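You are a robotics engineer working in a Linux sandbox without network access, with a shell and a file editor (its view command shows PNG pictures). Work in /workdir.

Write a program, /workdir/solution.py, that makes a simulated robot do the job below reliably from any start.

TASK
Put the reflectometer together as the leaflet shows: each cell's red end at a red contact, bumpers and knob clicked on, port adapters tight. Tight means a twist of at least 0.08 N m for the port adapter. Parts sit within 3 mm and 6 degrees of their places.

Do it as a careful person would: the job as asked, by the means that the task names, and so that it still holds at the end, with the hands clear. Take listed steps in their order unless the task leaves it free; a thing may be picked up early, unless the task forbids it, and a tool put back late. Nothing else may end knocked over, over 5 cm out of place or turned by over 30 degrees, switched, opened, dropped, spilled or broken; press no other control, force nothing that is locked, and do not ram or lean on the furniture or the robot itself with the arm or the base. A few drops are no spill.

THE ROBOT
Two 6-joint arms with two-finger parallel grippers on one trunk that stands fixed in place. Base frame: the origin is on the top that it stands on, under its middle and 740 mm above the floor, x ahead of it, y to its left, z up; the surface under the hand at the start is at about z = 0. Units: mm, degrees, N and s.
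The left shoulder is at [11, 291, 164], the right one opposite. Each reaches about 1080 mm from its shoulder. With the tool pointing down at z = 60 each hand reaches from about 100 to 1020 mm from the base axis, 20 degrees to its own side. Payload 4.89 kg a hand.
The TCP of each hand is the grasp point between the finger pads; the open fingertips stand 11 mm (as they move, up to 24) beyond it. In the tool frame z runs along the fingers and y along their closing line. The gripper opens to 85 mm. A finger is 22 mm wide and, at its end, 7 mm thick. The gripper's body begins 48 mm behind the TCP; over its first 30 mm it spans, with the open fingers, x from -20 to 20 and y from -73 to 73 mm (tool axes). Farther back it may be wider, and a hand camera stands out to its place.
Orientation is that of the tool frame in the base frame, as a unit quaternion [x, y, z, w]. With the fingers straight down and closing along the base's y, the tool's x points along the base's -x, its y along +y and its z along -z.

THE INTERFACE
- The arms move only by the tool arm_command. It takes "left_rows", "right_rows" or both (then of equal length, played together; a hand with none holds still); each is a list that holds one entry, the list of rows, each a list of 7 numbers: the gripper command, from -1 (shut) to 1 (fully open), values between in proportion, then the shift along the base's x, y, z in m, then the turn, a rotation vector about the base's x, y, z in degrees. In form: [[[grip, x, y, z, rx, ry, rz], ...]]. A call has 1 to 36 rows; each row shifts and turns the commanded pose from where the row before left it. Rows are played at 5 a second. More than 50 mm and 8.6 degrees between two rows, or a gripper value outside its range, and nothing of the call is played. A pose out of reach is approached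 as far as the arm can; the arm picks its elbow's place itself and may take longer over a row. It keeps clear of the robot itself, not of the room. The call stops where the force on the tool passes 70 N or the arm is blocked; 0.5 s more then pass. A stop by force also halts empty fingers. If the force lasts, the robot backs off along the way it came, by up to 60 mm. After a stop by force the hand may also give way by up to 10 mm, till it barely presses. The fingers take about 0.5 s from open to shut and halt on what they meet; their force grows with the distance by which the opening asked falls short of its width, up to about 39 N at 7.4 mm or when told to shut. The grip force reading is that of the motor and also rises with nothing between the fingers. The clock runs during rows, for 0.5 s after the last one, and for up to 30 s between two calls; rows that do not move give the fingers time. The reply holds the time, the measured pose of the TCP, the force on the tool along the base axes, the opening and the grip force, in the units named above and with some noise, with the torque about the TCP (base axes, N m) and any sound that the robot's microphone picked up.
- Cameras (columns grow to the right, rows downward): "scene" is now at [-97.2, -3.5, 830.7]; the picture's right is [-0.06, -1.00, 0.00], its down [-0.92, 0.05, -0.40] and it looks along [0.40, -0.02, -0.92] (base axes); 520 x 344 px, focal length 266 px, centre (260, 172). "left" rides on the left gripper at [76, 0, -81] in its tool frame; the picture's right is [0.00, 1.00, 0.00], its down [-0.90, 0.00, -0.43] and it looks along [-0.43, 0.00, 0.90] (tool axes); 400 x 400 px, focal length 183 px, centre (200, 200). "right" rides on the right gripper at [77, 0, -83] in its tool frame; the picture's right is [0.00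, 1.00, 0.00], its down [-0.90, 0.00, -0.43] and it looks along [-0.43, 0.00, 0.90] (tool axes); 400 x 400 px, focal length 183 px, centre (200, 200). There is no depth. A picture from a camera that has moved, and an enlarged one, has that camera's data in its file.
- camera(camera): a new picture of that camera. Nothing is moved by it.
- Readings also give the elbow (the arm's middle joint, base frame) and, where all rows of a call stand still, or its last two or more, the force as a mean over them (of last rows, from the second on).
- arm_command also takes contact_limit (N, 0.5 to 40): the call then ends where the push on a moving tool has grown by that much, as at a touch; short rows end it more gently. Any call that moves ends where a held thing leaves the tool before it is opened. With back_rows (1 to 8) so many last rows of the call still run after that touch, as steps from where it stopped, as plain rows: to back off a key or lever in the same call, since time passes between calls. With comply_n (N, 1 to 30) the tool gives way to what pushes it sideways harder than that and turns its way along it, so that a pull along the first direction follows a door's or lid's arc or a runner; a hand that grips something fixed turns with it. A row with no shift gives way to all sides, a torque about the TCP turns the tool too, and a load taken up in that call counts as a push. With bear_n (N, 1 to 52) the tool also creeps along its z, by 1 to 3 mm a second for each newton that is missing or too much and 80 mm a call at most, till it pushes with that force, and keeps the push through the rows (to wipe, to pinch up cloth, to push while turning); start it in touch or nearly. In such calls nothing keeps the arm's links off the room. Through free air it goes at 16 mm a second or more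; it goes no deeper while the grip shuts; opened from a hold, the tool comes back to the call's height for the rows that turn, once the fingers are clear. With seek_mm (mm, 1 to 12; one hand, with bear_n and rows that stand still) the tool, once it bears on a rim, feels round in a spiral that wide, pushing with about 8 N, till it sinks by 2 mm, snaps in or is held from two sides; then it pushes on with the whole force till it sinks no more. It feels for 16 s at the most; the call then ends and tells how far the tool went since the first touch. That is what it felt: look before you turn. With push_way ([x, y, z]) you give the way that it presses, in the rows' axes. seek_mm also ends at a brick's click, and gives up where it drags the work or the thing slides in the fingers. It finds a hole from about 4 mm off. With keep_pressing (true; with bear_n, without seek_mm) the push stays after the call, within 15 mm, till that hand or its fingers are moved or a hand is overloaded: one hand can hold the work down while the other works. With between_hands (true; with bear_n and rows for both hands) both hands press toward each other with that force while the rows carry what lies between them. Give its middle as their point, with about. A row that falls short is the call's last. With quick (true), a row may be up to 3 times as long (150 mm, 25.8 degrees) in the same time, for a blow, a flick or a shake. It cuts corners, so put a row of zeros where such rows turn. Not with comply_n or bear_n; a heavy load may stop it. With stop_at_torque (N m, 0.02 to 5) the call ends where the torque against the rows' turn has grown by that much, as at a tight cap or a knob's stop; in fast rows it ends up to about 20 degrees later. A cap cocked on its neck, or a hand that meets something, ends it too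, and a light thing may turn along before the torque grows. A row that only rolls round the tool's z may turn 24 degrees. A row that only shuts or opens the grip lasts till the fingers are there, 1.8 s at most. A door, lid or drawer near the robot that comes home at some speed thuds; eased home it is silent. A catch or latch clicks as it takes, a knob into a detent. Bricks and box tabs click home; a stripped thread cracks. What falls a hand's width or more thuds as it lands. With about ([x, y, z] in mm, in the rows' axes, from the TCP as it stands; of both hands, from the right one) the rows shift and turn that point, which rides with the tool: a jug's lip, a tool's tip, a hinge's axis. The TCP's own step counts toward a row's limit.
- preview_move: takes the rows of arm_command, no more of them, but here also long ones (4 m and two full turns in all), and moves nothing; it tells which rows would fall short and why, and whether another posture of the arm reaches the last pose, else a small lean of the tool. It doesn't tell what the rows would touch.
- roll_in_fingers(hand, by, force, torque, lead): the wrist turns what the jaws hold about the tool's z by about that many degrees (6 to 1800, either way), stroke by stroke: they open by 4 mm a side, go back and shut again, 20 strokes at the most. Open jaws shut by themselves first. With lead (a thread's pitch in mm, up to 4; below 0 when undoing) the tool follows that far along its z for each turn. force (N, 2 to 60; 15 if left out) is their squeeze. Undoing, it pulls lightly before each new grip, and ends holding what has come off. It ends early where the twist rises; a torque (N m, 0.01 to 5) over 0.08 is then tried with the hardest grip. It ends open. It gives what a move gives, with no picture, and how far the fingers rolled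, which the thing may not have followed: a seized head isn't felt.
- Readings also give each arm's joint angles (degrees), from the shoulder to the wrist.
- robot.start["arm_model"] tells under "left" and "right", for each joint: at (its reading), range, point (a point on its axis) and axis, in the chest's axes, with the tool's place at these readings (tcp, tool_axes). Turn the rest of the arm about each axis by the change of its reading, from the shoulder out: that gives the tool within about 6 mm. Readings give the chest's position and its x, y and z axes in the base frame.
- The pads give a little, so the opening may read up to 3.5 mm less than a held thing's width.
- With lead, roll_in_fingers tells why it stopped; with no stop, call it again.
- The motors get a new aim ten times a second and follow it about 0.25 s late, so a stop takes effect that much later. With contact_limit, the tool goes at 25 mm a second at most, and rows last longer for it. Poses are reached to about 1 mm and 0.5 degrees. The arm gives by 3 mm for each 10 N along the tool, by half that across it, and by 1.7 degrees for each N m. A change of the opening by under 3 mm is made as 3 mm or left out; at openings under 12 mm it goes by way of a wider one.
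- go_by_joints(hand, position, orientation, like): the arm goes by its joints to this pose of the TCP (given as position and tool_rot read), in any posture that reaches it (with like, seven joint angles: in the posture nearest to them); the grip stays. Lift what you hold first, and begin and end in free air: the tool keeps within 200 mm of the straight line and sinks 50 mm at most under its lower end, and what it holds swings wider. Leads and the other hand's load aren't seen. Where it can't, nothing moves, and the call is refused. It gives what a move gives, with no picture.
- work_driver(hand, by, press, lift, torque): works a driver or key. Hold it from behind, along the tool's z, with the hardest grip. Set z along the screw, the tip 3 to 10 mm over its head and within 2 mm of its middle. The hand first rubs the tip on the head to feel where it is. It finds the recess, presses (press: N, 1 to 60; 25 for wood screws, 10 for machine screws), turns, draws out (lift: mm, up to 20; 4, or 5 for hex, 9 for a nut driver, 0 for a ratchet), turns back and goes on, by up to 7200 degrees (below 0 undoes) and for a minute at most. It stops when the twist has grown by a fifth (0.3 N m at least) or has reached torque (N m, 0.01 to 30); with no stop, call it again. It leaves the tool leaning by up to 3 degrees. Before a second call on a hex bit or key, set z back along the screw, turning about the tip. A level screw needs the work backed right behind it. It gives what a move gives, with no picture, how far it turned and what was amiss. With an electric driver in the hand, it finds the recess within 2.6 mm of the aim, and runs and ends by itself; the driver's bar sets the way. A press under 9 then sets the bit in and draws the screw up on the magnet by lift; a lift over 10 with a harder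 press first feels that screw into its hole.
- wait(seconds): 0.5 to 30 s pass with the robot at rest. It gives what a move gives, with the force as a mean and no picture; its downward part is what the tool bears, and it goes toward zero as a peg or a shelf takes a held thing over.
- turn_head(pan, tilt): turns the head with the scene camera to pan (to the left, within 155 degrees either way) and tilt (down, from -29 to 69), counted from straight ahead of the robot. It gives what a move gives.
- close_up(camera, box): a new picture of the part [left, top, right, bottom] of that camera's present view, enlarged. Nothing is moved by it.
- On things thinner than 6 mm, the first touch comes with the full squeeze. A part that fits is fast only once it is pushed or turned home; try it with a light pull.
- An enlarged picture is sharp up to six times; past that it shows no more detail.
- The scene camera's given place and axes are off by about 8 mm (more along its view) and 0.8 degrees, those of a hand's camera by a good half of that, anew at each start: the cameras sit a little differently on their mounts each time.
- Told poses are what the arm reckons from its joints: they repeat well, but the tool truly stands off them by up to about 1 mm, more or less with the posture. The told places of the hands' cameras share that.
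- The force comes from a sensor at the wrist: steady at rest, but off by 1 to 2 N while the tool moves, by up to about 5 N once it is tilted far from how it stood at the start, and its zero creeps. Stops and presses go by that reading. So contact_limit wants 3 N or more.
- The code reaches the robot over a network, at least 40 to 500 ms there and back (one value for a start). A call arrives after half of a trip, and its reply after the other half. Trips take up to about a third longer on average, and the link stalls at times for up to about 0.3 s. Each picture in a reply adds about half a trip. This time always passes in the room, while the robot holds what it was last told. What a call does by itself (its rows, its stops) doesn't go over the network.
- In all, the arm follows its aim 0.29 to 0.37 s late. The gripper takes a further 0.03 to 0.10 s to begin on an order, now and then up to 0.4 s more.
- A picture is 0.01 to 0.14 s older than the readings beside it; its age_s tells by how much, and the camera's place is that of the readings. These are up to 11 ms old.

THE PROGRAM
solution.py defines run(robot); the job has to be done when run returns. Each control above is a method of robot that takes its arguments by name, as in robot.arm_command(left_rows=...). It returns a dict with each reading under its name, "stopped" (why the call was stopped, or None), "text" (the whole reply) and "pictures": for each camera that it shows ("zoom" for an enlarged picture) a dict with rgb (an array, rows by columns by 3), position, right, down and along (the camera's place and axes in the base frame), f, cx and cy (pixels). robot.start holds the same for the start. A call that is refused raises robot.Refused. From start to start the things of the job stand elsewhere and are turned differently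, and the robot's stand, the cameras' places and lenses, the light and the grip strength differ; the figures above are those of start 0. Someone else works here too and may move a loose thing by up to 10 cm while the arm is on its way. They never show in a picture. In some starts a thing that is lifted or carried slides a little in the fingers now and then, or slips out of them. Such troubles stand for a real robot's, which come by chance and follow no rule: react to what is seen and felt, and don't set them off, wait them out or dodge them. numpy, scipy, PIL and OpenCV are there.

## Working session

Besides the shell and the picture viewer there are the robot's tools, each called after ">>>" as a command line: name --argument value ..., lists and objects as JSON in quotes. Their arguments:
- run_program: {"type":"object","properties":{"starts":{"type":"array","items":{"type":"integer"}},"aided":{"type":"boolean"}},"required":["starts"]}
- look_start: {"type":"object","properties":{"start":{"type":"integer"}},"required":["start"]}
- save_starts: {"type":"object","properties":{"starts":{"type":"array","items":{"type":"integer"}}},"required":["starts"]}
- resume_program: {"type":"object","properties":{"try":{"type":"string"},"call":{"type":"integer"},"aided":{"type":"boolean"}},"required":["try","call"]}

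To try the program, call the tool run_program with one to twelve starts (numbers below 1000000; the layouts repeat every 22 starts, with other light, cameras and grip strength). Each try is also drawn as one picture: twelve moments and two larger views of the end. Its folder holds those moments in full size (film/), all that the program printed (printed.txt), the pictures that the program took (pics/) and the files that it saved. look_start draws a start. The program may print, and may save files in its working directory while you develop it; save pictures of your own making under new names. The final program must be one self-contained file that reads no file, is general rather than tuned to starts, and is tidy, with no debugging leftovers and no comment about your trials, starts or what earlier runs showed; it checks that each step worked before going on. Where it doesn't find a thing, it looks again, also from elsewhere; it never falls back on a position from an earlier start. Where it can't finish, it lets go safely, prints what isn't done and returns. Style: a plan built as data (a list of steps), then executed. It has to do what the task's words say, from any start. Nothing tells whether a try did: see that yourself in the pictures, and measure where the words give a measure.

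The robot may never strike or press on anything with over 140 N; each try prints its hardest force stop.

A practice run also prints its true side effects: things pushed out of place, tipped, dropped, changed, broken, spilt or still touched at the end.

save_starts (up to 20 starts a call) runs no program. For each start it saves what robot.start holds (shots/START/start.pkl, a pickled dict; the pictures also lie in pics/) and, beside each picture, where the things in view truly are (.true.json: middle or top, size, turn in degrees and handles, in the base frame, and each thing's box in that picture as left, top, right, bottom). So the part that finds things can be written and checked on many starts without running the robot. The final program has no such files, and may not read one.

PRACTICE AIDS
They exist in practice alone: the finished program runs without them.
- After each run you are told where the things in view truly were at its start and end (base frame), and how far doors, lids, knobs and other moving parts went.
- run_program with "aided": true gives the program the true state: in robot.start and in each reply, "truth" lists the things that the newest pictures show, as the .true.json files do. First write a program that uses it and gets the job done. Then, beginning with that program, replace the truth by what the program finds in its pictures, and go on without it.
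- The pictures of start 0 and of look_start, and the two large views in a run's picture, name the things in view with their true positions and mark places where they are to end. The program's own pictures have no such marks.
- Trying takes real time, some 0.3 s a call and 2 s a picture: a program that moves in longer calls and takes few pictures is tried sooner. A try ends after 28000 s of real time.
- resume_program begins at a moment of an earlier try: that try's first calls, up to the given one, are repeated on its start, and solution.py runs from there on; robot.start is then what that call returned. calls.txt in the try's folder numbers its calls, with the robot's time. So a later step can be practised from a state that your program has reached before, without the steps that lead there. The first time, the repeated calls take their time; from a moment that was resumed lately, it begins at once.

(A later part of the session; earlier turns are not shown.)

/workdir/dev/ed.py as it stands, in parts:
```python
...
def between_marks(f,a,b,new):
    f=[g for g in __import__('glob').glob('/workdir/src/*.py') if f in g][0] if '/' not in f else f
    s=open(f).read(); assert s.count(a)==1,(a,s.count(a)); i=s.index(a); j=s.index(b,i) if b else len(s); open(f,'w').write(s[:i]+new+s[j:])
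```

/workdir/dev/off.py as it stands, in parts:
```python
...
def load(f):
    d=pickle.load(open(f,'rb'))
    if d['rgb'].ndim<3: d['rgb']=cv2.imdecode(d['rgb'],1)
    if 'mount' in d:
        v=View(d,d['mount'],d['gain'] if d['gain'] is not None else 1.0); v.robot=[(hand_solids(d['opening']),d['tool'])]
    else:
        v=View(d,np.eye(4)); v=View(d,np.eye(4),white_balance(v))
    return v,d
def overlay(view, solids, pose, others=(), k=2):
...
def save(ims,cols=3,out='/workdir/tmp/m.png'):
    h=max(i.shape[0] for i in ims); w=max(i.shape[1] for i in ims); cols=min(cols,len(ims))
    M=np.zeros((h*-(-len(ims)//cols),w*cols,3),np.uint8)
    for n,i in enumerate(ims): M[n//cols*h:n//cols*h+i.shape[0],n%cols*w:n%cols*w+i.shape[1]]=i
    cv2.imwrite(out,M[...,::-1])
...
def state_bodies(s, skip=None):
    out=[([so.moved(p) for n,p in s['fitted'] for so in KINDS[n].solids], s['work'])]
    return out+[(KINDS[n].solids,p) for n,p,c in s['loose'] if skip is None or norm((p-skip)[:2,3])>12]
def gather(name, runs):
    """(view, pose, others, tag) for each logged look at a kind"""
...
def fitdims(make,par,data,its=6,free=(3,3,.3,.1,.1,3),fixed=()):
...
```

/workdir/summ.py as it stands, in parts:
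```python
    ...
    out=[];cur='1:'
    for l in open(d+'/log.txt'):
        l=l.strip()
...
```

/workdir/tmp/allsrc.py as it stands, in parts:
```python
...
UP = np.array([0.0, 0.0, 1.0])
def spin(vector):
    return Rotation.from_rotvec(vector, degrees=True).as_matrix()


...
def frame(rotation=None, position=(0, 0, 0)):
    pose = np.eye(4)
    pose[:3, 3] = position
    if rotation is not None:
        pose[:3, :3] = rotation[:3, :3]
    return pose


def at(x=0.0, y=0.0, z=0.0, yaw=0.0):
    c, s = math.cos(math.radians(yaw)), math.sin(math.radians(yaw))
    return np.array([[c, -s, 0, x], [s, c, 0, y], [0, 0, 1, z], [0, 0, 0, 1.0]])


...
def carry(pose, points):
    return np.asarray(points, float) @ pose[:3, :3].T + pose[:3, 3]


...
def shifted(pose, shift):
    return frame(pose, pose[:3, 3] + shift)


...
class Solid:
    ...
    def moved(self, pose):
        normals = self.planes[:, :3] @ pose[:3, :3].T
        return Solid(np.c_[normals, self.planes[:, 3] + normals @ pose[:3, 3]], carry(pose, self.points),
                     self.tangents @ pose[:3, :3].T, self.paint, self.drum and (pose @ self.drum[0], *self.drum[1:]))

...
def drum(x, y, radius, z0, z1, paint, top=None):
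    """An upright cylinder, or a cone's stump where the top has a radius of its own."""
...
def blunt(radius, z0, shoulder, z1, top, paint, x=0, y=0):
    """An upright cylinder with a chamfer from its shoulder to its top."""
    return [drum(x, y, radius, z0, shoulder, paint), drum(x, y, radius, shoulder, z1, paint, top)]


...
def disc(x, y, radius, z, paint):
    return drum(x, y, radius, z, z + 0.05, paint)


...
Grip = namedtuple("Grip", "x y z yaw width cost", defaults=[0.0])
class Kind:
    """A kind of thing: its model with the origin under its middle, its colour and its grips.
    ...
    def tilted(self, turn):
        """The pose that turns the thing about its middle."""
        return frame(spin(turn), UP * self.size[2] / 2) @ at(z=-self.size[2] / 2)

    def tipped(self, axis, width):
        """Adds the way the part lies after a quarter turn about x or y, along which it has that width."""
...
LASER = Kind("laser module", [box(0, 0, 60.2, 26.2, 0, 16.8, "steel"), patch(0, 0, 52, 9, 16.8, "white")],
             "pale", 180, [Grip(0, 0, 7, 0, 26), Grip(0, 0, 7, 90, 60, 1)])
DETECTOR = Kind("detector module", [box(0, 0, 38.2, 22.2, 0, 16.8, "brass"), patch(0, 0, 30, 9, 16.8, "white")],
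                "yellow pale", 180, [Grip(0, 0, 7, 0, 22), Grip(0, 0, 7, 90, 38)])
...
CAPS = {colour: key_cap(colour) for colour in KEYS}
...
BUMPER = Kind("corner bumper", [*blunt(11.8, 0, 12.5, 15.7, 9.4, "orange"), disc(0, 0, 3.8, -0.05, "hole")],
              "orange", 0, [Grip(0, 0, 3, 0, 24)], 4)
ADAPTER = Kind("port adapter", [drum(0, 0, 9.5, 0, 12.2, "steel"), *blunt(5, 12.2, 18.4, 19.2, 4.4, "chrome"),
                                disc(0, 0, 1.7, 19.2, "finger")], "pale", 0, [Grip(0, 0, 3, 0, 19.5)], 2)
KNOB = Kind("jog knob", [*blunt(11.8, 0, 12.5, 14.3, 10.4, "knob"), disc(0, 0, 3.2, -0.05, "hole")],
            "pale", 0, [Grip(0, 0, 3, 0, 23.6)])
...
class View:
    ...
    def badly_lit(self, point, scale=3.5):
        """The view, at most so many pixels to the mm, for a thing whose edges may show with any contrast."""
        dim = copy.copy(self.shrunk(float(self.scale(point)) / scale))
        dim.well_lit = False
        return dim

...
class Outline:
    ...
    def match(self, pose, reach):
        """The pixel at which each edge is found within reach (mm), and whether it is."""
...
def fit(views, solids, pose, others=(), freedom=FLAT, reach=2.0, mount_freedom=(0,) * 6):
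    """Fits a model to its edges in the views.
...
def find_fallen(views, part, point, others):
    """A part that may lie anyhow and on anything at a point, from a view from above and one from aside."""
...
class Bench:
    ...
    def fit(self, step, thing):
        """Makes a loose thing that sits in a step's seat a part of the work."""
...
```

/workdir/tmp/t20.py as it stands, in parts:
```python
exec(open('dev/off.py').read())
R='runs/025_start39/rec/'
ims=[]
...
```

```bash
cd /workdir && grep -H -B1 "slipped out" runs/0*/log.txt | grep -v '^--' | sed 's/runs\///; s/\/log.txt//' | cut -c1-170 | tail -80; ls dev tmp/*.py | head -80
```

```text
017_start24-    #60 t149/190 r 16  [246.8, 12.8, 86.6] F [-0.5, 0.1, -0.4] Tz -0.01 o 0.00 20.30 stopped in row 13 (right hand): the held thing left the tool; the command
017_start24:SETBACK the cell slipped out of the fingers
018_start0-    #111 t289/397 l 20  [169.7, -319.9, 88.2] F [-0.2, 0.3, -0.3] Tz 0.00 o 0.00 31.00 stopped in row 5 (left hand): the held thing left the tool; the commande
018_start0:SETBACK the laser module slipped out of the fingers
018_start0-    #417 t984/1165 r 20  [234.9, 128.4, 103.6] F [0.4, -0.7, 0.0] Tz -0.02 o 0.00 30.40 stopped in row 19 (right hand): the held thing left the tool; the comma
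018_start0:SETBACK the front shell slipped out of the fingers
018_start5-    #109 t269/421 r 20  [378.6, -345.2, 92.2] F [0.1, -0.5, -0.3] Tz -0.01 o 0.00 26.10 stopped in row 6 (right hand): the held thing left the tool; the comman
018_start5:SETBACK the laser module slipped out of the fingers
018_start5-    #145 t331/481 r 21  [309.3, -46.2, 92.3] F [0.0, -0.4, -0.2] Tz 0.00 o 0.00 11.40 stopped in row 21 (right hand): the held thing left the tool; the command
018_start5:SETBACK the detector module slipped out of the fingers
018_start6-    #390 t807/1021 r 16  [128.9, 169.3, 103.9] F [-0.4, -0.3, -0.5] Tz 0.00 o 0.00 33.20 stopped in row 7 (right hand): the held thing left the tool; the comma
018_start6:SETBACK the front shell slipped out of the fingers
021_start29-    #39 t128/145 r 20  [447.3, -395.7, 89.9] F [0.0, 0.2, -0.2] Tz -0.02 o 0.00 33.90 stopped in row 7 (right hand): the held thing left the tool; the command
021_start29:SETBACK the laser module slipped out of the fingers
022_start12-    #333 t732/893 l 16  [344.9, -86.5, 89.2] F [-0.1, -0.7, -0.4] Tz -0.01 o 0.00 32.00 stopped in row 8 (left hand): the held thing left the tool; the comman
022_start12:SETBACK the display module slipped out of the fingers
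023_start13-    #286 t629/825 r 20  [373.3, -190.2, 88.0] F [0.0, 0.4, 0.2] Tz 0.00 o 0.00 19.80 stopped in row 7 (right hand): the held thing left the tool; the commande
023_start13:SETBACK the display module slipped out of the fingers
023_start13-    #305 t667/878 r 20  [373.1, -183.9, 85.9] F [0.2, 0.5, -0.7] Tz -0.02 o 0.00 19.20 stopped in row 5 (right hand): the held thing left the tool; the comman
023_start13:SETBACK the display module slipped out of the fingers
023_start21-    #422 t924/1204 l 21  [407.8, 148.3, 97.0] F [0.4, -0.1, -1.4] Tz 0.00 o 0.00 18.90 stopped in row 11 (left hand): the held thing left the tool; the comman
023_start21:SETBACK the corner bumper slipped out of the fingers
023_start21-    #566 t1287/1770 r 26  [371.3, -133.2, 111.4] F [-0.3, -1.2, 0.1] Tz -0.02 o 0.00 18.60 stopped in row 16 (right hand): the held thing left the tool; the c
023_start21:SETBACK the port adapter slipped out of the fingers
023_start21-    #585 t1320/1810 r 19  [371.3, -153.2, 110.3] F [0.0, -0.7, -0.2] Tz -0.05 o 0.00 18.30 stopped in row 9 (right hand): the held thing left the tool; the co
023_start21:SETBACK the port adapter slipped out of the fingers
025_start23-    #39 t118/171 r 25  [102.4, 117.8, 86.5] F [0.5, -0.3, 0.4] Tz -0.01 o 0.00 29.30 stopped in row 25 (right hand): the held thing left the tool; the command
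025_start23:SETBACK the cell slipped out of the fingers
025_start28-    #91 t198/268 r 34  [261.9, -373.8, 79.8] F [0.1, 0.1, -1.0] Tz 0.01 o 0.00 18.70 stopped in row 16 (right hand): the held thing left the tool; the command
025_start28:SETBACK the cell slipped out of the fingers
025_start28-    #170 t319/396 r 22  [350.4, -468.1, 88.3] F [0.7, -0.2, -0.4] Tz 0.01 o 0.00 18.40 stopped in row 11 (right hand): the held thing left the tool; the comma
025_start28:SETBACK the detector module slipped out of the fingers
025_start39-    #76 t230/280 r 33  [275.5, -231.1, 87.2] F [-0.3, 0.1, -1.1] Tz 0.01 o 0.00 26.90 stopped in row 7 (right hand): the held thing left the tool; the command
025_start39:SETBACK the cell slipped out of the fingers
025_start39-    #95 t263/311 r 33  [279.1, -229.6, 86.6] F [-0.1, -0.4, -0.9] Tz 0.01 o 0.00 25.80 stopped in row 8 (right hand): the held thing left the tool; the comman
025_start39:SETBACK the cell slipped out of the fingers
025_start39-    #505 t1182/1350 r 20  [447.4, -224.2, 95.5] F [-0.4, -0.2, -1.1] Tz 0.02 o 0.00 26.40 stopped in row 7 (right hand): the held thing left the tool; the com
025_start39:SETBACK the port adapter slipped out of the fingers
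025_start46-    #63 t164/217 r 16  [176.7, -139.3, 85.9] F [-0.9, 0.2, -0.4] Tz -0.02 o 0.00 32.00 stopped in row 6 (right hand): the held thing left the tool; the comman
025_start46:SETBACK the cell slipped out of the fingers
025_start53-    #129 t268/318 r 25  [334.1, -458.5, 87.8] F [1.0, 0.9, -0.2] Tz 0.00 o 0.00 32.00 stopped in row 6 (right hand): the held thing left the tool; the command
025_start53:SETBACK the detector module slipped out of the fingers
tmp/allsrc.py
tmp/dr.py
tmp/e1.py
tmp/e2.py
tmp/e3.py
tmp/e4.py
tmp/e5.py
tmp/e6.py
tmp/e7.py
tmp/ih.py
tmp/ov.py
tmp/p1.py
tmp/p2.py
tmp/p3.py
tmp/t.py
tmp/t10.py
tmp/t11.py
tmp/t12.py
tmp/t13.py
tmp/t14.py
tmp/t15.py
tmp/t16.py
tmp/t17.py
tmp/t18.py
tmp/t2.py
tmp/t20.py
tmp/t3.py
tmp/t4.py
tmp/t5.py
tmp/t6.py
tmp/t7.py
tmp/t8.py
tmp/t9.py

dev:
ba.py
base.py
e1.py
e2.py
e3.py
e4.py
ed.py
fitpar.py
harness.py
off.py
snap.py
```

```bash
cd /workdir && cp -r src tmp/src_025 && cat > tmp/e.py <<'E'
exec(open('dev/ed.py').read())
between_marks('20','    def tipped(self, axis, width):','POSTS = corners_of','''    def tipped(self, axis, width, droop=0):
        """Adds the way the part lies after a quarter turn and a droop about x or y, along which it has that width."""
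        turn = at(z=(self.size[1 - axis] - self.size[2]) / 2) @ self.tilted(90 * np.eye(3)[axis])
        lying = frame(spin(droop * np.eye(3)[axis])) @ turn
        lying = shifted(lying, carry(turn, self.cloud).min(0) - carry(lying, self.cloud).min(0))
        grips = [Grip(0, 0, 6, 90 * axis - 90, width), Grip(0, 0, 6, 90 * axis, self.size[2])]
        kind = Kind(self.name, [solid.moved(lying) for solid in self.solids], self.tint,
                    self.part.period if self.righted else 360, grips if self.part.period else grips[:1])
        kind.part, kind.righted, kind.turns = self.part, (self, turn), np.round(abs(turn[:3, :3]) @ self.turns)
        self.part.lies.append(kind)
        return kind


''')
E
cat dev/ed.py
```

```text
def sub(f,a,b):
    f=[g for g in __import__('glob').glob('/workdir/src/*.py') if f in g][0] if '/' not in f else f
    s=open(f).read(); assert s.count(a)==1,(f,a,s.count(a)); open(f,'w').write(s.replace(a,b))
def between_marks(f,a,b,new):
    f=[g for g in __import__('glob').glob('/workdir/src/*.py') if f in g][0] if '/' not in f else f
    s=open(f).read(); assert s.count(a)==1,(a,s.count(a)); i=s.index(a); j=s.index(b,i) if b else len(s); open(f,'w').write(s[:i]+new+s[j:])
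```

```bash
cd /workdir && cat >> tmp/e.py <<'E'
between_marks('20','for _part in (LASER, DETECTOR, BUMPER, KNOB):','# --------------------------------------------------------------------------- the plan','''for _part in (LASER, DETECTOR, BUMPER, KNOB):
    _part.twin = _part.tipped(0, _part.grips[-1].width).tipped(0, _part.grips[-1].width)
for _part in (LASER, DETECTOR):
    _part.tipped(1, _part.grips[0].width)
for _part in CAPS.values():
    _part.tipped(1, 16.5, 8).tipped(1, 18.4, -8)
ADAPTER.tipped(1, 19.5).tipped(1, 19.5)
ADAPTER.tipped(1, 19.5, 35)

''')
sub('40','''    if thing.kind.twin is None:
''','''    if part.twin is None or thing.kind not in (part, part.twin):
''')
sub('20','''                                disc(0, 0, 1.7, 19.2, "finger")], "pale", 0, [Grip(0, 0, 3, 0, 19.5)], 2)''','''                                disc(0, 0, 1.7, 19.2, "finger"), disc(0, 0, 3.8, -0.05, "finger")],
               "pale", 0, [Grip(0, 0, 3, 0, 19.5)], 2)''')
E
python3 tmp/e.py; cat > tmp/t21.py <<'E'
exec(open('dev/off.py').read())
R='runs/025_start39/rec/'
vs=[load(R+n+'.pkl') for n in ('0511','0513')]
views=[v for v,d in vs]
import time; t=time.time()
th=find_fallen(views,ADAPTER,np.array([451,-206,0]),state_bodies(vs[0][1]['state']))
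print(time.time()-t, th and ADAPTER.lies.index(th.kind))
k=ADAPTER.lies[3]; print(k.bounds)
p=th.pose if th else at(454,-204,0,100)
v3=load(R+'0564.pkl')[0]
save([overlay(v.badly_lit(p[:3,3]),(th.kind if th else k).solids,p,(),2) for v in views+[v3]])
E
python3 tmp/t21.py
```

```text
  fallen? 0 <454.20 -205.36 -3.62 y-0.53 t3.43> 0.30 1.00 0.30
  fallen? 0 <454.08 -205.34 -3.48 y-0.58 t4.01> 0.30 1.00 0.30
  fallen? 0 <439.87 -204.37 16.29 y-1.16 t34.14> 0.39 1.00 0.39
  fallen? 1 <451.12 -205.53 -3.61 y-52.15 t1.62> 0.37 1.00 0.37
  fallen? 2 <440.25 -204.80 17.19 y2.27 t27.68> 0.37 1.00 0.37
  fallen? 2 <457.19 -203.03 -2.40 y-0.09 t1.86> 0.25 1.00 0.25
  fallen? 3 <452.66 -208.22 0.26 y82.47 t0.70> 0.66 1.00 0.66
  fallen? 3 <450.25 -204.25 4.54 y-67.47 t22.68> 0.36 1.00 0.36
7.2218780517578125 3
[[[-9.63 -9.49 -0.03]
  [14.04  9.49 22.49]]]
```

View /workdir/tmp/m.png

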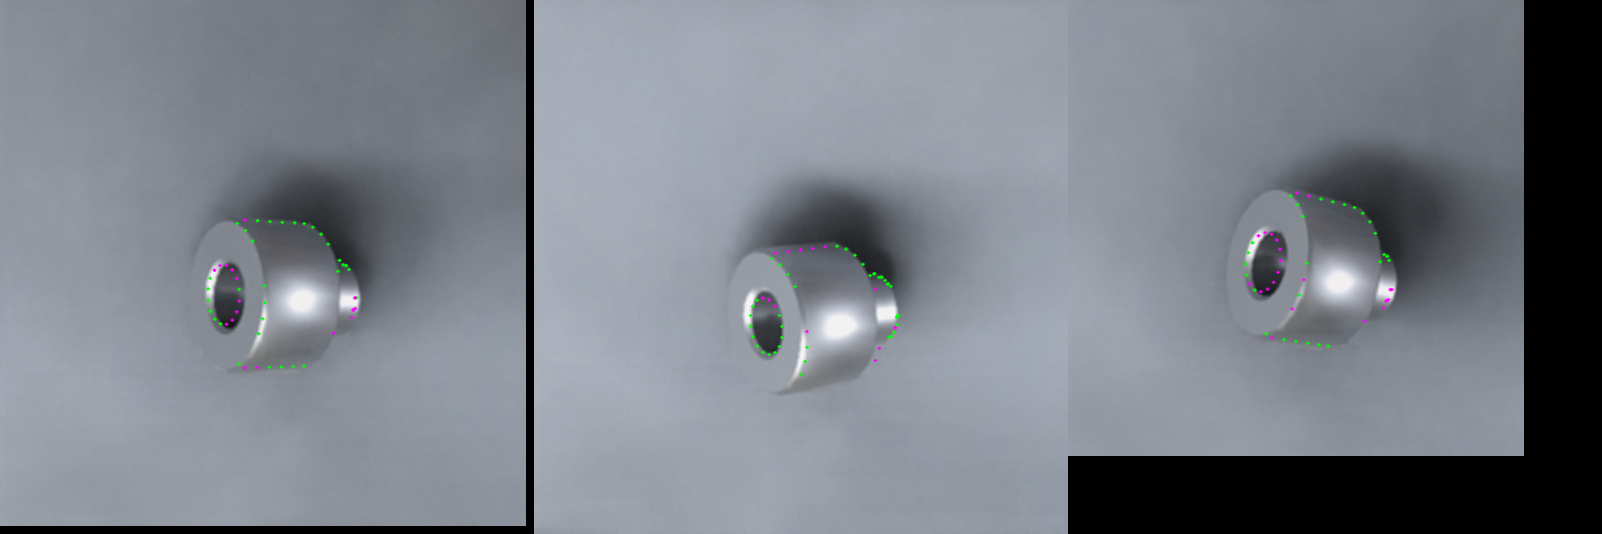

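```bash
cd /workdir && python3 - <<'E'
import re,glob,collections,numpy as np
D=collections.defaultdict(list)
for f in glob.glob('runs/02[2-5]_*/log.txt'):
    for l in open(f):
        m=re.match(r'(again|sighted|inspect) ([a-z ]+) <.*?> ([\d.]+)',l)
        if m: D[m[1],m[2]].append(float(m[3]))
for k in sorted(D): print(k,len(D[k]),np.round(sorted(D[k])[:9],2),np.median(D[k]))
E
X='^trim|lim5|^mark|^#|fallen|^leaflet|^shell' W=170 ./st 025_start53 8 60;  X='^trim|lim5|^mark|fallen|^leaflet|^shell' W=170 ./st 025_start53 10 24
```

```text
('again', 'blue key cap') 26 [0.58 0.71 0.83 0.83 0.83 0.83 0.85 0.85 0.85] 0.86
('again', 'cell') 77 [0.73 0.75 0.76 0.77 0.77 0.78 0.79 0.8  0.81] 0.89
('again', 'corner bumper') 91 [0.57 0.65 0.68 0.7  0.7  0.73 0.78 0.79 0.81] 0.91
('again', 'detector module') 30 [0.71 0.77 0.77 0.99 1.   1.   1.   1.   1.  ] 1.0
('again', 'display module') 26 [0.78 0.79 0.79 0.8  0.81 0.83 0.84 0.84 0.84] 0.85
('again', 'front shell') 22 [0.53 0.55 0.62 0.65 0.66 0.67 0.7  0.71 0.71] 0.73
('again', 'green key cap') 25 [0.84 0.85 0.85 0.85 0.85 0.85 0.86 0.86 0.86] 0.87
('again', 'jog knob') 23 [0.48 0.5  0.52 0.57 0.58 0.59 0.64 0.66 0.66] 0.79
('again', 'keypad board') 22 [0.58 0.69 0.69 0.69 0.75 0.75 0.76 0.79 0.79] 0.83
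('again', 'laser module') 24 [0.65 0.68 0.68 0.7  0.7  0.71 0.71 0.72 0.72] 0.75
('again', 'port adapter') 47 [0.3  0.42 0.66 0.67 0.7  0.71 0.72 0.74 0.74] 0.79
('again', 'red key cap') 23 [0.85 0.85 0.85 0.85 0.85 0.85 0.85 0.85 0.86] 0.86
('again', 'yellow key cap') 24 [0.77 0.79 0.79 0.8  0.81 0.81 0.82 0.82 0.82] 0.84
('inspect', 'blue key cap') 22 [0.79 0.79 0.8  0.8  0.81 0.81 0.81 0.82 0.82] 0.83
('inspect', 'cell') 68 [0.89 0.89 0.9  0.91 0.92 0.92 0.92 0.92 0.92] 0.94
('inspect', 'corner bumper') 88 [0.53 0.53 0.54 0.56 0.57 0.57 0.57 0.57 0.58] 0.635
('inspect', 'detector module') 22 [0.99 0.99 0.99 0.99 0.99 0.99 0.99 0.99 1.  ] 1.0
('inspect', 'display module') 22 [0.84 0.9  0.91 0.91 0.91 0.92 0.92 0.92 0.92] 0.925
('inspect', 'front shell') 22 [0.81 0.82 0.82 0.82 0.83 0.83 0.83 0.85 0.85] 0.855
('inspect', 'green key cap') 22 [0.52 0.57 0.58 0.58 0.59 0.59 0.59 0.6  0.6 ] 0.62
('inspect', 'jog knob') 21 [0.84 0.87 0.88 0.89 0.89 0.89 0.89 0.89 0.9 ] 0.91
('inspect', 'keypad board') 22 [0.78 0.78 0.78 0.8  0.8  0.82 0.82 0.82 0.82] 0.845
('inspect', 'laser module') 23 [0.91 0.91 0.94 0.95 0.95 0.95 0.96 0.96 0.96] 0.97
('inspect', 'port adapter') 42 [0.71 0.72 0.75 0.77 0.79 0.81 0.82 0.82 0.83] 0.87
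('inspect', 'red key cap') 22 [0.66 0.72 0.75 0.75 0.76 0.77 0.77 0.78 0.78] 0.79
('inspect', 'yellow key cap') 22 [0.77 0.77 0.78 0.78 0.79 0.79 0.79 0.8  0.8 ] 0.805
('sighted', 'blue key cap') 26 [0.55 0.55 0.56 0.57 0.57 0.58 0.58 0.59 0.59] 0.625
('sighted', 'cell') 78 [0.   0.65 0.66 0.67 0.7  0.72 0.72 0.72 0.73] 0.875
('sighted', 'corner bumper') 91 [0.49 0.53 0.54 0.54 0.54 0.54 0.56 0.57 0.58] 0.64
('sighted', 'detector module') 33 [0.   0.   0.48 0.72 0.87 0.96 1.   1.   1.  ] 1.0
('sighted', 'display module') 27 [0.01 0.85 0.86 0.95 0.95 0.97 0.97 0.97 0.97] 0.98
('sighted', 'front shell') 22 [0.58 0.59 0.63 0.73 0.74 0.74 0.76 0.76 0.77] 0.775
('sighted', 'green key cap') 26 [0.   0.51 0.53 0.54 0.55 0.55 0.55 0.55 0.58] 0.615
('sighted', 'jog knob') 23 [0.83 0.85 0.87 0.88 0.9  0.9  0.91 0.91 0.91] 0.92
('sighted', 'keypad board') 22 [0.75 0.77 0.79 0.79 0.81 0.83 0.83 0.84 0.84] 0.85
('sighted', 'laser module') 25 [0.   0.68 0.7  0.71 0.75 0.76 0.82 0.96 1.  ] 1.0
('sighted', 'port adapter') 59 [0.09 0.1  0.18 0.27 0.3  0.3  0.31 0.33 0.33] 0.9
('sighted', 'red key cap') 24 [0.   0.53 0.54 0.56 0.56 0.57 0.57 0.57 0.58] 0.6
('sighted', 'yellow key cap') 24 [0.47 0.48 0.49 0.5  0.51 0.51 0.53 0.54 0.55] 0.58
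=== step 8 blue key cap call 278 cpu 99.33
survey <510.36 -102.12 0.00 y1.71 t0.00> <244.31 -88.16 0.69 y-174.92 t0.00>
missing [('blue key cap' 1)]
spots
spots [151.55 -490.07 0.00] [153.50 -488.00 12.00]
spots
spots
spots
spots
spots
spots
spots
SETBACK no blue key cap was found
survey <510.35 -102.15 0.00 y1.72 t0.00> <244.39 -88.15 0.57 y-174.94 t0.00>
missing [('blue key cap' 1)]
spots
spots [151.82 -489.91 0.00] [154.50 -488.00 12.00]
examined blue key cap 0 <152.72 -489.76 9.47 y0.07 t4.91> @0347 @0349
pick blue key cap <152.72 -489.76 9.47 y0.07 t4.91> right grip(0,0,y0,w14) lie 0 False 47.80 [-56.62 238.47 40.85 36.65 -0.50 -0.37] room 28.31
sighted blue key cap <152.87 -489.32 9.41 y0.07 t4.91> 0.55 off [0.15 0.44 -0.06] @0352
pick blue key cap <152.87 -489.32 9.41 y0.07 t4.91> right grip(0,0,y0,w14) lie 0 False 47.59 [-56.53 238.39 40.78 36.57 -0.50 -0.37] room 28.30
again blue key cap <153.16 -488.92 10.70 y0.04 t5.83> 0.58 off [0.29 0.40 1.29] @0355
SETBACK the fingers shut to 0.0 mm on the blue key cap
pick blue key cap <153.16 -488.92 10.70 y0.04 t5.83> right grip(0,0,y0,w14) lie 0 False 59.14 [-59.59 285.80 40.25 22.56 -0.68 -0.34] room 40.35
sighted blue key cap <153.28 -488.67 10.72 y0.04 t5.83> 0.59 off [0.13 0.25 0.02] @0362
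pick blue key cap <153.28 -488.67 10.72 y0.04 t5.83> right grip(0,0,y0,w14) lie 0 False 59.03 [-59.54 285.76 40.27 22.53 -0.68 -0.34] room 40.38
again blue key cap <152.28 -488.50 1.17 y0.09 t1.56> 0.71 off [-1.00 0.17 -9.55] @0365
set down at <370.00 -320.00 0.00 y0.00 t0.00>
in hand blue key cap 0.84 68 [0.59 0.46 0.10] [0.00 0.00 0.00] @0371
pick blue key cap <370.25 -320.64 0.56 y0.01 t0.06> right grip(0,0,y0,w14) lie 0 True 0.78 [-6.54 297.18 30.55 -8.46 -0.00 0.00] room 115.57
sighted blue key cap <370.14 -320.88 0.56 y0.01 t0.06> 0.65 off [-0.11 -0.24 0.00] @0378
pick blue key cap <370.14 -320.88 0.56 y0.01 t0.06> right grip(0,0,y0,w14) lie 0 True 0.60 [-6.59 296.98 30.55 -8.41 -0.00 0.00] room 115.58
again blue key cap <370.29 -320.44 -0.19 y0.01 t0.06> 0.83 off [0.15 0.45 -0.75] @0381
work <244.42 -87.76 -0.49 y-174.71 t0.10> 0.67 1008 @0387
in hand blue key cap 0.57 94 [-0.73 0.19 -0.21] [0.00 0.00 0.00] @0388
slid? 0.54 94 [-2.42 0.19 1.54] [-0.00 -1.38 0.00] @0388b
proud -0.20 [0.18 -0.35]
misfit [0.41 -0.20 0.26]
work <244.29 -88.31 -0.46 y-174.40 t0.13> 0.68 1073 @0396
inspect blue key cap <-0.14 -0.07 0.02 y0.00 t0.34> 0.82 likeness 1.00 @0397
=== step 9 yellow key cap call 397 cpu 147.71
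=== step 10 green key cap call 417 cpu 150.75
pick green key cap <325.16 -247.51 0.00 y138.81 t0.00> right grip(0,0,y0,w14) lie 0 True 3.10 [7.98 286.54 29.99 -124.17 0.00 0.00] room 123.28
#419 t860 r12  [294.2 -308.3 90.3] F [1.8 0.7 0.1] o 23.70 0.10  
sighted green key cap <323.09 -247.68 0.00 y138.81 t0.00> 0.76 off [-2.07 -0.16 0.00] @0420
pick green key cap <323.09 -247.68 0.00 y138.81 t0.00> right grip(0,0,y0,w14) lie 0 True 2.54 [8.01 284.53 29.99 -109.19 0.00 0.00] room 116.91
#422 t863 r7  [323.3 -247.5 90.4] F [1.3 0.3 0.8] o 23.70 0.10  
again green key cap <323.33 -247.70 0.78 y138.81 t0.00> 0.86 off [0.24 -0.03 0.78] @0423
#425 t868 r10 lim4 [322.8 -247.7 30.5] F [2.0 0.6 1.1] o 23.70 0.10  
#426 t869 r1  [322.8 -247.7 30.5] F [2.2 0.8 1.2] o 0.00 32.90  
#427 t870 r1  [322.8 -247.6 30.4] F [2.2 0.8 0.9] o 22.70 0.10  
SETBACK the fingers shut to 0.0 mm on the green key cap
pick green key cap <323.29 -247.76 0.00 y138.81 t0.00> right grip(0,0,y0,w14) lie 0 True 2.44 [7.98 284.66 29.99 -139.17 0.00 0.00] room 132.70
#429 t875 r14  [277.9 -299.2 91.1] F [1.8 0.4 0.4] o 22.70 0.10  
sighted green key cap <323.29 -247.76 0.00 y138.81 t0.00> 0.00 off [0.00 0.00 0.00] @0430
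SETBACK the green key cap does not lie as it seemed to
#432 t878 r8  [307.6 -273.8 210.2] F [1.3 1.1 0.2] o 85.10 0.10  
spots [337.10 -336.56 0.00] [338.00 -333.50 12.00] [170.00 -138.00 12.00] [309.34 -117.06 12.00] [265.67 -121.35 12.00]
#435 t881 r9  [283.7 -380.4 103.5] F [1.6 0.9 0.4] o 85.10 0.00  
#437 t884 r6  [336.5 -336.2 103.9] F [1.0 0.1 0.5] o 85.10 0.10  
examined green key cap 0 <336.10 -336.90 0.40 y-0.07 t0.96> @0436 @0438
pick green key cap <336.01 -337.06 0.00 y-0.07 t0.00> right grip(0,0,y0,w14) lie 0 True 2.29 [-10.98 255.16 29.99 -124.09 0.00 0.00] room 124.58
#440 t889 r7  [287.0 -384.8 90.8] F [1.5 0.8 0.7] o 23.00 0.00  
sighted green key cap <335.52 -336.27 0.00 y-0.07 t0.00> 0.74 off [-0.49 0.78 0.00] @0441
pick green key cap <335.52 -336.27 0.00 y-0.07 t0.00> right grip(0,0,y0,w14) lie 0 True 2.59 [-10.83 254.88 29.99 -109.24 0.00 0.00] room 118.35
```

```bash
cd /workdir && ./pix '025*' 'sighted (yellow key cap|corner bumper|green key cap|blue key cap).* 0\.(4|5[0-4])[0-9]* off' 4 1 8; cat pix
```

```text
025s22:0353 025s25:0245 025s25:0345 025s30:0237 025s39:0412 025s42:0244 025s42:0375 025s42:0405 025s46:0238 025s48:0247 025s51:0408
#!/bin/bash
# pix 'runglob' 'pattern' cols scale [max]
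fs=""; rm -f /workdir/tmp/m.png
for d in $(ls -d /workdir/runs/$1*); do for n in $(grep -A1 -E "$2" $d/log.txt | grep -o "fit/[0-9b]*" | head -${5:-99}); do fs="$fs $d/$n.jpg"; done; done
echo $fs | sed 's#/workdir/runs/##g; s#/fit/#:#g; s#.jpg##g; s#_start#s#g'
python3 /workdir/mont.py /workdir/tmp/m.png $3 $4 $fs
```

View /workdir/tmp/m.png

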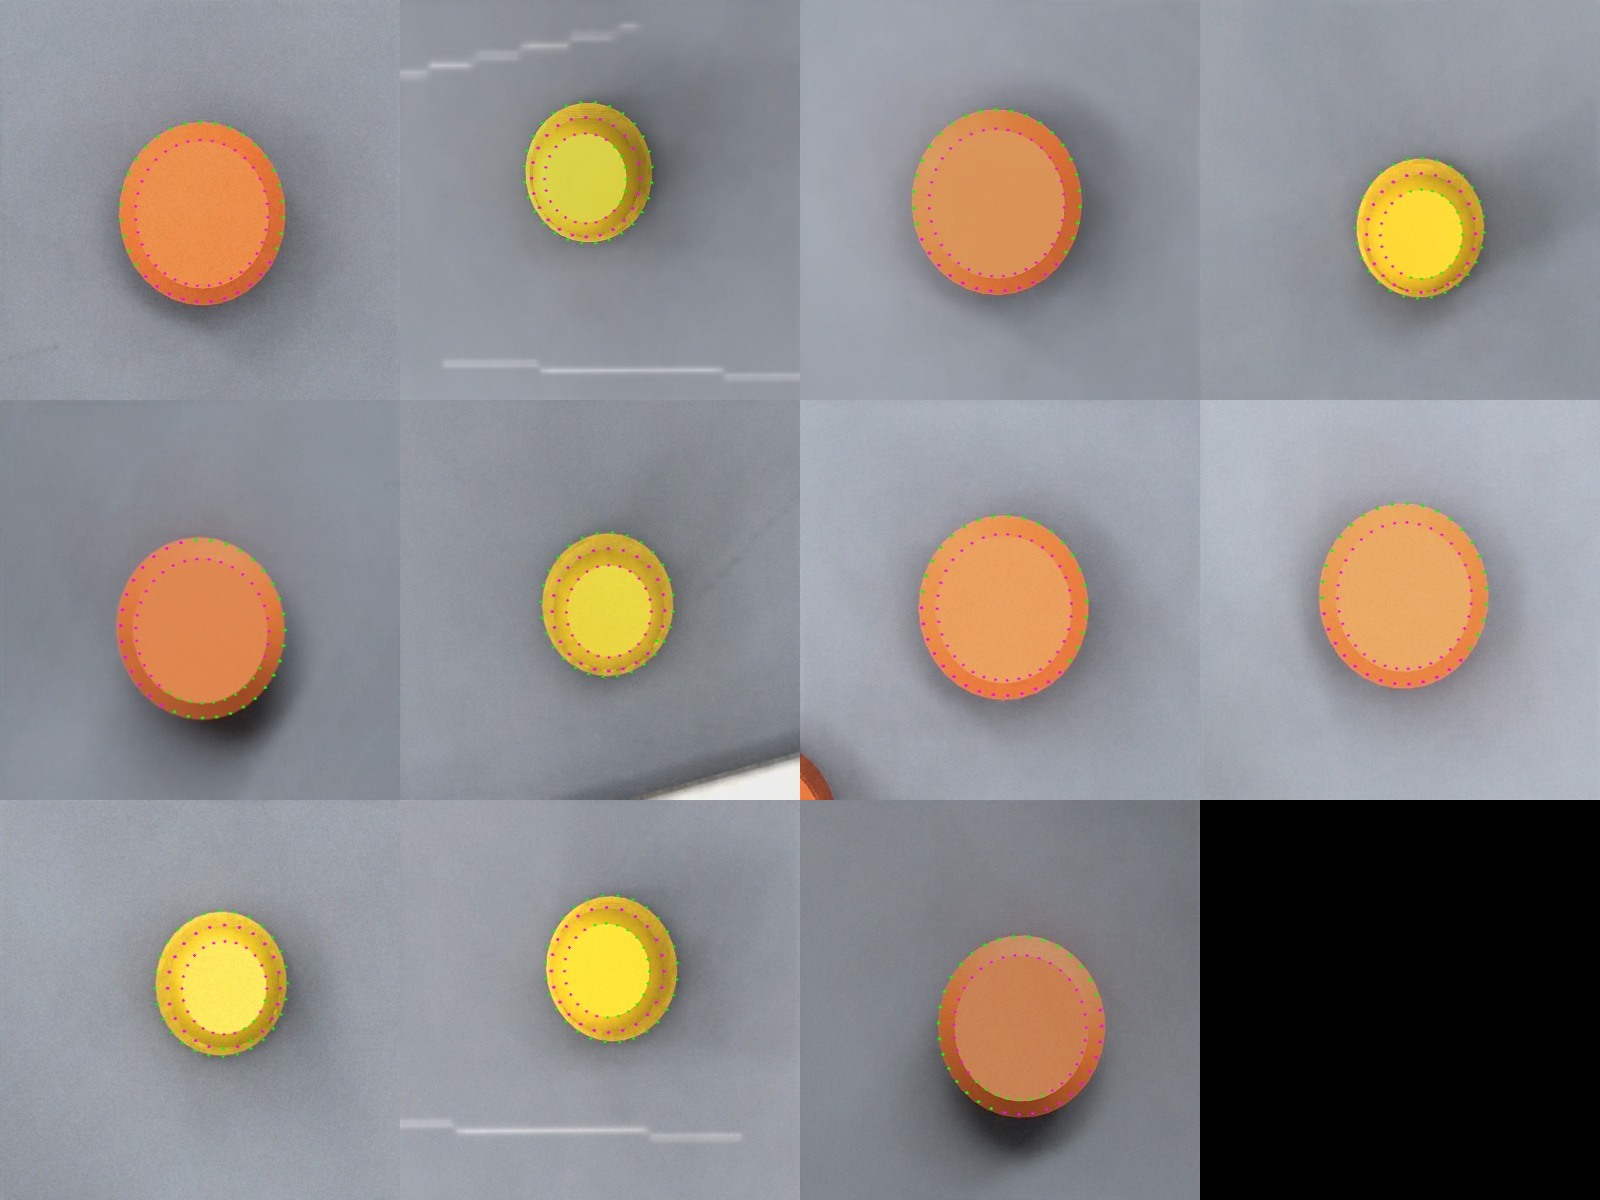

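```bash
cd /workdir && cat > tmp/t22.py <<'E'
exec(open('dev/off.py').read())
runs=['025_start22','025_start42','025_start51','025_start39','025_start30']
data=[d for d in gather('bumper',runs) if d[4]!='in'][::2]
print(len(data),[d[4][0] for d in data])
def make(p,kn): return [drum(0,0,p['r0'],0,p['sh'],'orange',p['r']),drum(0,0,p['r'],p['sh'],p['h'],'orange',p['top'])]
par0=dict(r0=11.8,r=11.8,sh=12.5,h=15.7,top=9.4)
fitdims(make,par0,data,1)
par,ims=fitdims(make,dict(par0,r=12.1,r0=12.1),data)
data=[d for d in gather('key cap',runs) if d[4]!='in'][::2]+[d for d in gather('key cap',runs[:2]) if d[4]=='inspect']
def make(p,kn): c=kn.split()[0]; return [drum(0,0,p['r0'],0,p['f'],c,p['r1']),*blunt(p['r'],p['f'],p['sh'],p['h'],p['top'],c)]
par0=dict(r0=8.7,f=2,r1=9.2,r=7.15,sh=16.3,h=18.8,top=5.3)
fitdims(make,par0,data,1)
par,ims2=fitdims(make,par0,data)
E
python3 tmp/t22.py
```

```text
20 ['s', 's', 's', 's', 's', 's', 's', 's', 's', 's', 's', 's', 's', 's', 's', 's', 's', 's', 's', 's']
support [0.71 0.72 0.74 0.78 0.64 0.54 0.49 0.65 0.59 0.69 0.51 0.67 0.65 0.56 0.6  0.67 0.62 0.6  0.65 0.65] dz [0.14 0.14 0.14 0.14 0.13 0.1  0.08 0.13 0.11 0.11 0.1  0.12 0.09 0.09 0.1  0.09 0.11 0.1  0.12 0.12]
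r0=11.92?, r=12.05, sh=12.67?, h=15.35?, top=9.50
support [0.86 0.94 0.95 0.92 0.89 0.86 0.86 0.89 0.93 0.92 0.89 0.91 0.93 0.9  0.95 0.92 0.93 0.94 0.94 0.94] dz [-0.06 -0.03 -0.04 -0.01 -0.07  0.04  0.07 -0.05 -0.01 -0.04  0.03 -0.06  0.    0.05  0.05 -0.01  0.01  0.05  0.02  0.04]
r0=12.05?, r=12.08, sh=12.33?, h=14.98?, top=9.53
support [0.54 0.6  0.86 0.67 0.4  0.79 0.84 0.71 0.43 0.77 0.76 0.6  0.63 0.74 0.62 0.61 0.87 0.6  0.87 0.54 0.89 0.8  0.86 0.67 0.4  0.79 0.84 0.71 0.43] dz [-0.07 -0.07  0.03 -0.02 -0.01 -0.04 -0.   -0.04 -0.01 -0.03  0.04 -0.06 -0.03 -0.08 -0.08 -0.04  0.02 -0.06  0.02 -0.08 -0.04 -0.    0.03 -0.02 -0.01 -0.04 -0.   -0.04 -0.01]
r0=8.87, f=1.89?, r1=9.05, r=7.06, sh=16.46?, h=19.14?, top=5.29
support [0.67 0.68 0.93 0.67 0.65 0.85 0.93 0.83 0.62 0.78 0.85 0.7  0.72 0.83 0.73 0.71 0.89 0.69 0.91 0.66 0.89 0.7  0.93 0.67 0.65 0.85 0.93 0.83 0.62] dz [-0.06 -0.04  0.01  0.01 -0.02  0.03  0.02  0.02 -0.    0.02 -0.02 -0.03  0.01 -0.02 -0.    0.03  0.   -0.04  0.01  0.05  0.    0.01  0.01  0.01 -0.02  0.03  0.02  0.02 -0.  ]
r0=9.13, f=1.58, r1=9.07, r=7.03, sh=16.10, h=18.80, top=5.34
```

```bash
cd /workdir && cat > tmp/t22.py <<'E'
exec(open('dev/off.py').read())
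runs=['025_start22','025_start42','025_start51','025_start39','025_start30']
def sup(make,par,data):
    r=[fit([d[0]],make(par,d[3]),d[1],d[2],(3,3,.2,.1,.1,0)).support for d in data]
    for t in ('sighted','inspect'): print(t,np.array([x for x,d in zip(r,data) if d[4]==t]))
data=[d for d in gather('bumper',runs) if d[4]!='in']
data=[(d[0],shifted(d[1],UP*1.2*(d[4]=='inspect')),*d[2:]) for d in data]
def make(p,kn): return blunt(p['r'],0,p['sh'],p['h'],p['top'],'orange')
for par in (dict(r=12.05,sh=12.5,h=15.7,top=9.5),dict(r=12.05,sh=12.5,h=15.4,top=9.5),dict(r=12.05,sh=12.3,h=15,top=9.5)):
    print(par); sup(make,par,data)
data=[d for d in gather('key cap',runs) if d[4]!='in']
def make(p,kn): c=kn.split()[0]; return [drum(0,0,p['r1'],0,p['f'],c),*blunt(p['r'],p['f'],p['sh'],p['h'],p['top'],c)]
for par in (dict(f=1.6,r1=9.07,r=7.03,sh=16.1,h=18.8,top=5.34),dict(f=1.6,r1=9.07,r=7.03,sh=17,h=18.8,top=5.34)):
    print(par); sup(make,par,data)
E
python3 tmp/t22.py; python3 - <<'E'
import json,glob
f=glob.glob('/workdir/shots/*/pics/*scene.true.json')[0]
d=json.load(open(f)); 
for t in (d if isinstance(d,list) else d.get('things',d)): print(str(t)[:160])
E
```

```text
{'r': 12.05, 'sh': 12.5, 'h': 15.7, 'top': 9.5}
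sighted [0.86 0.94 0.94 0.91 0.89 0.86 0.86 0.89 0.93 0.91 0.89 0.91 0.92 0.9  0.95 0.92 0.93 0.94 0.94 0.94]
inspect [0.88 0.94 0.83 0.86 0.85 0.77 0.9  0.87 0.84 0.4  0.83 0.82 0.77 0.79 0.83 0.73 0.79 0.84 0.83 0.89]
{'r': 12.05, 'sh': 12.5, 'h': 15.4, 'top': 9.5}
sighted [0.86 0.94 0.94 0.92 0.89 0.86 0.86 0.89 0.93 0.91 0.89 0.91 0.93 0.9  0.95 0.92 0.93 0.94 0.94 0.94]
inspect [0.88 0.97 0.9  0.85 0.93 0.83 0.86 0.86 0.85 0.39 0.84 0.78 0.84 0.93 0.86 0.77 0.85 0.78 0.94 0.86]
{'r': 12.05, 'sh': 12.3, 'h': 15, 'top': 9.5}
sighted [0.86 0.94 0.95 0.92 0.89 0.86 0.86 0.89 0.93 0.9  0.89 0.91 0.93 0.9  0.95 0.92 0.93 0.94 0.94 0.94]
inspect [0.84 0.96 0.87 0.84 0.89 0.77 0.94 0.84 0.89 0.51 0.86 0.7  0.79 0.94 0.87 0.74 0.85 0.74 0.92 0.77]
{'f': 1.6, 'r1': 9.07, 'r': 7.03, 'sh': 16.1, 'h': 18.8, 'top': 5.34}
sighted [0.66 0.67 0.66 0.85 0.66 0.91 0.65 0.61 0.66 0.68 0.85 0.68 0.68 0.7  0.81 0.72 0.7  0.89 0.69 0.91 0.65 0.88]
inspect [0.75 0.94 0.65 0.65 0.85 0.94 0.88 0.59 0.76 0.84 0.81 0.62 0.79 0.91 0.79 0.64 0.   0.92 0.86 0.66]
{'f': 1.6, 'r1': 9.07, 'r': 7.03, 'sh': 17, 'h': 18.8, 'top': 5.34}
sighted [0.75 0.76 0.75 0.87 0.74 0.88 0.73 0.7  0.74 0.79 0.87 0.75 0.75 0.79 0.83 0.78 0.78 0.88 0.77 0.88 0.74 0.93]
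inspect [0.67 0.86 0.57 0.61 0.79 0.88 0.88 0.56 0.76 0.8  0.66 0.62 0.74 0.81 0.72 0.59 1.   0.85 0.84 0.63]
{'name': 'back shell', 'centre': [284.0, -61.0, 22.0], 'size': [220.0, 136.0, 44.0], 'yaw': -88.0, 'tilt': 0, 'foot_top_z': [0.0, 44.0], 'box': [224, 142, 286, 
{'name': 'banded cell', 'centre': [97.0, -215.0, 9.0], 'size': [18.0, 65.0, 18.0], 'yaw': -114.0, 'tilt': 0, 'foot_top_z': [0.0, 18.0], 'box': [300, 194, 308, 2
{'name': 'banded cell', 'centre': [271.0, -232.0, 15.0], 'size': [18.0, 65.0, 18.0], 'yaw': -117.0, 'tilt': 0, 'foot_top_z': [6.0, 24.0], 'box': [294, 151, 303,
{'name': 'banded cell', 'centre': [280.0, -331.0, 15.0], 'size': [18.0, 65.0, 18.0], 'yaw': -90.0, 'tilt': 3, 'foot_top_z': [6.0, 25.0], 'box': [318, 146, 327, 
{'name': 'laser module', 'centre': [502.0, -408.0, 9.0], 'size': [26.0, 60.0, 17.0], 'yaw': 165.0, 'tilt': 0, 'foot_top_z': [0.0, 17.0], 'box': [319, 103, 334, 
{'name': 'detector module', 'centre': [407.0, -293.0, 9.0], 'size': [22.0, 38.0, 17.0], 'yaw': 94.0, 'tilt': 0, 'foot_top_z': [0.0, 17.0], 'box': [302, 124, 310
{'name': 'keypad board', 'centre': [437.0, 23.0, 29.0], 'size': [160.0, 100.0, 26.0], 'yaw': 93.0, 'tilt': 0, 'foot_top_z': [15.0, 42.0], 'box': [209, 118, 251,
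{'name': 'display module', 'centre': [108.0, -76.0, 6.0], 'size': [88.0, 56.0, 11.0], 'yaw': -81.0, 'tilt': 0, 'foot_top_z': [0.0, 11.0], 'box': [252, 195, 280,
{'name': 'yellow key cap', 'centre': [367.0, -400.0, 10.0], 'size': [18.0, 18.0, 19.0], 'yaw': 110.0, 'tilt': 0, 'foot_top_z': [0.0, 19.0]}
{'name': 'front shell', 'centre': [141.0, 208.0, 14.0], 'size': [218.0, 134.0, 28.0], 'yaw': 26.0, 'tilt': 0, 'foot_top_z': [0.0, 28.0], 'box': [158, 177, 217, 
{'name': 'jog knob', 'centre': [410.0, -532.0, 7.0], 'size': [24.0, 24.0, 14.0], 'yaw': 114.0, 'tilt': 0, 'foot_top_z': [0.0, 15.0]}
{'name': 'port adapter', 'centre': [403.0, -341.0, 10.0], 'size': [20.0, 20.0, 19.0], 'yaw': -134.0, 'tilt': 0, 'foot_top_z': [0.0, 19.0]}
{'name': 'port adapter', 'centre': [435.0, -230.0, 10.0], 'size': [20.0, 20.0, 19.0], 'yaw': 149.0, 'tilt': 0, 'foot_top_z': [0.0, 19.0]}
{'name': 'corner bumper', 'centre': [403.0, -137.0, 8.0], 'size': [24.0, 24.0, 16.0], 'yaw': -107.0, 'tilt': 0, 'foot_top_z': [0.0, 16.0], 'box': [266, 131, 272
{'name': 'corner bumper', 'centre': [389.0, -248.0, 8.0], 'size': [24.0, 24.0, 16.0], 'yaw': -88.0, 'tilt': 0, 'foot_top_z': [0.0, 16.0], 'box': [293, 131, 299,
{'name': 'leaflet', 'centre': [604.0, -110.0, 133.0], 'size': [420.0, 193.0, 265.0], 'yaw': -90.0, 'tilt': 0, 'foot_top_z': [0.0, 265.0], 'box': [194, 29, 311, 
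```

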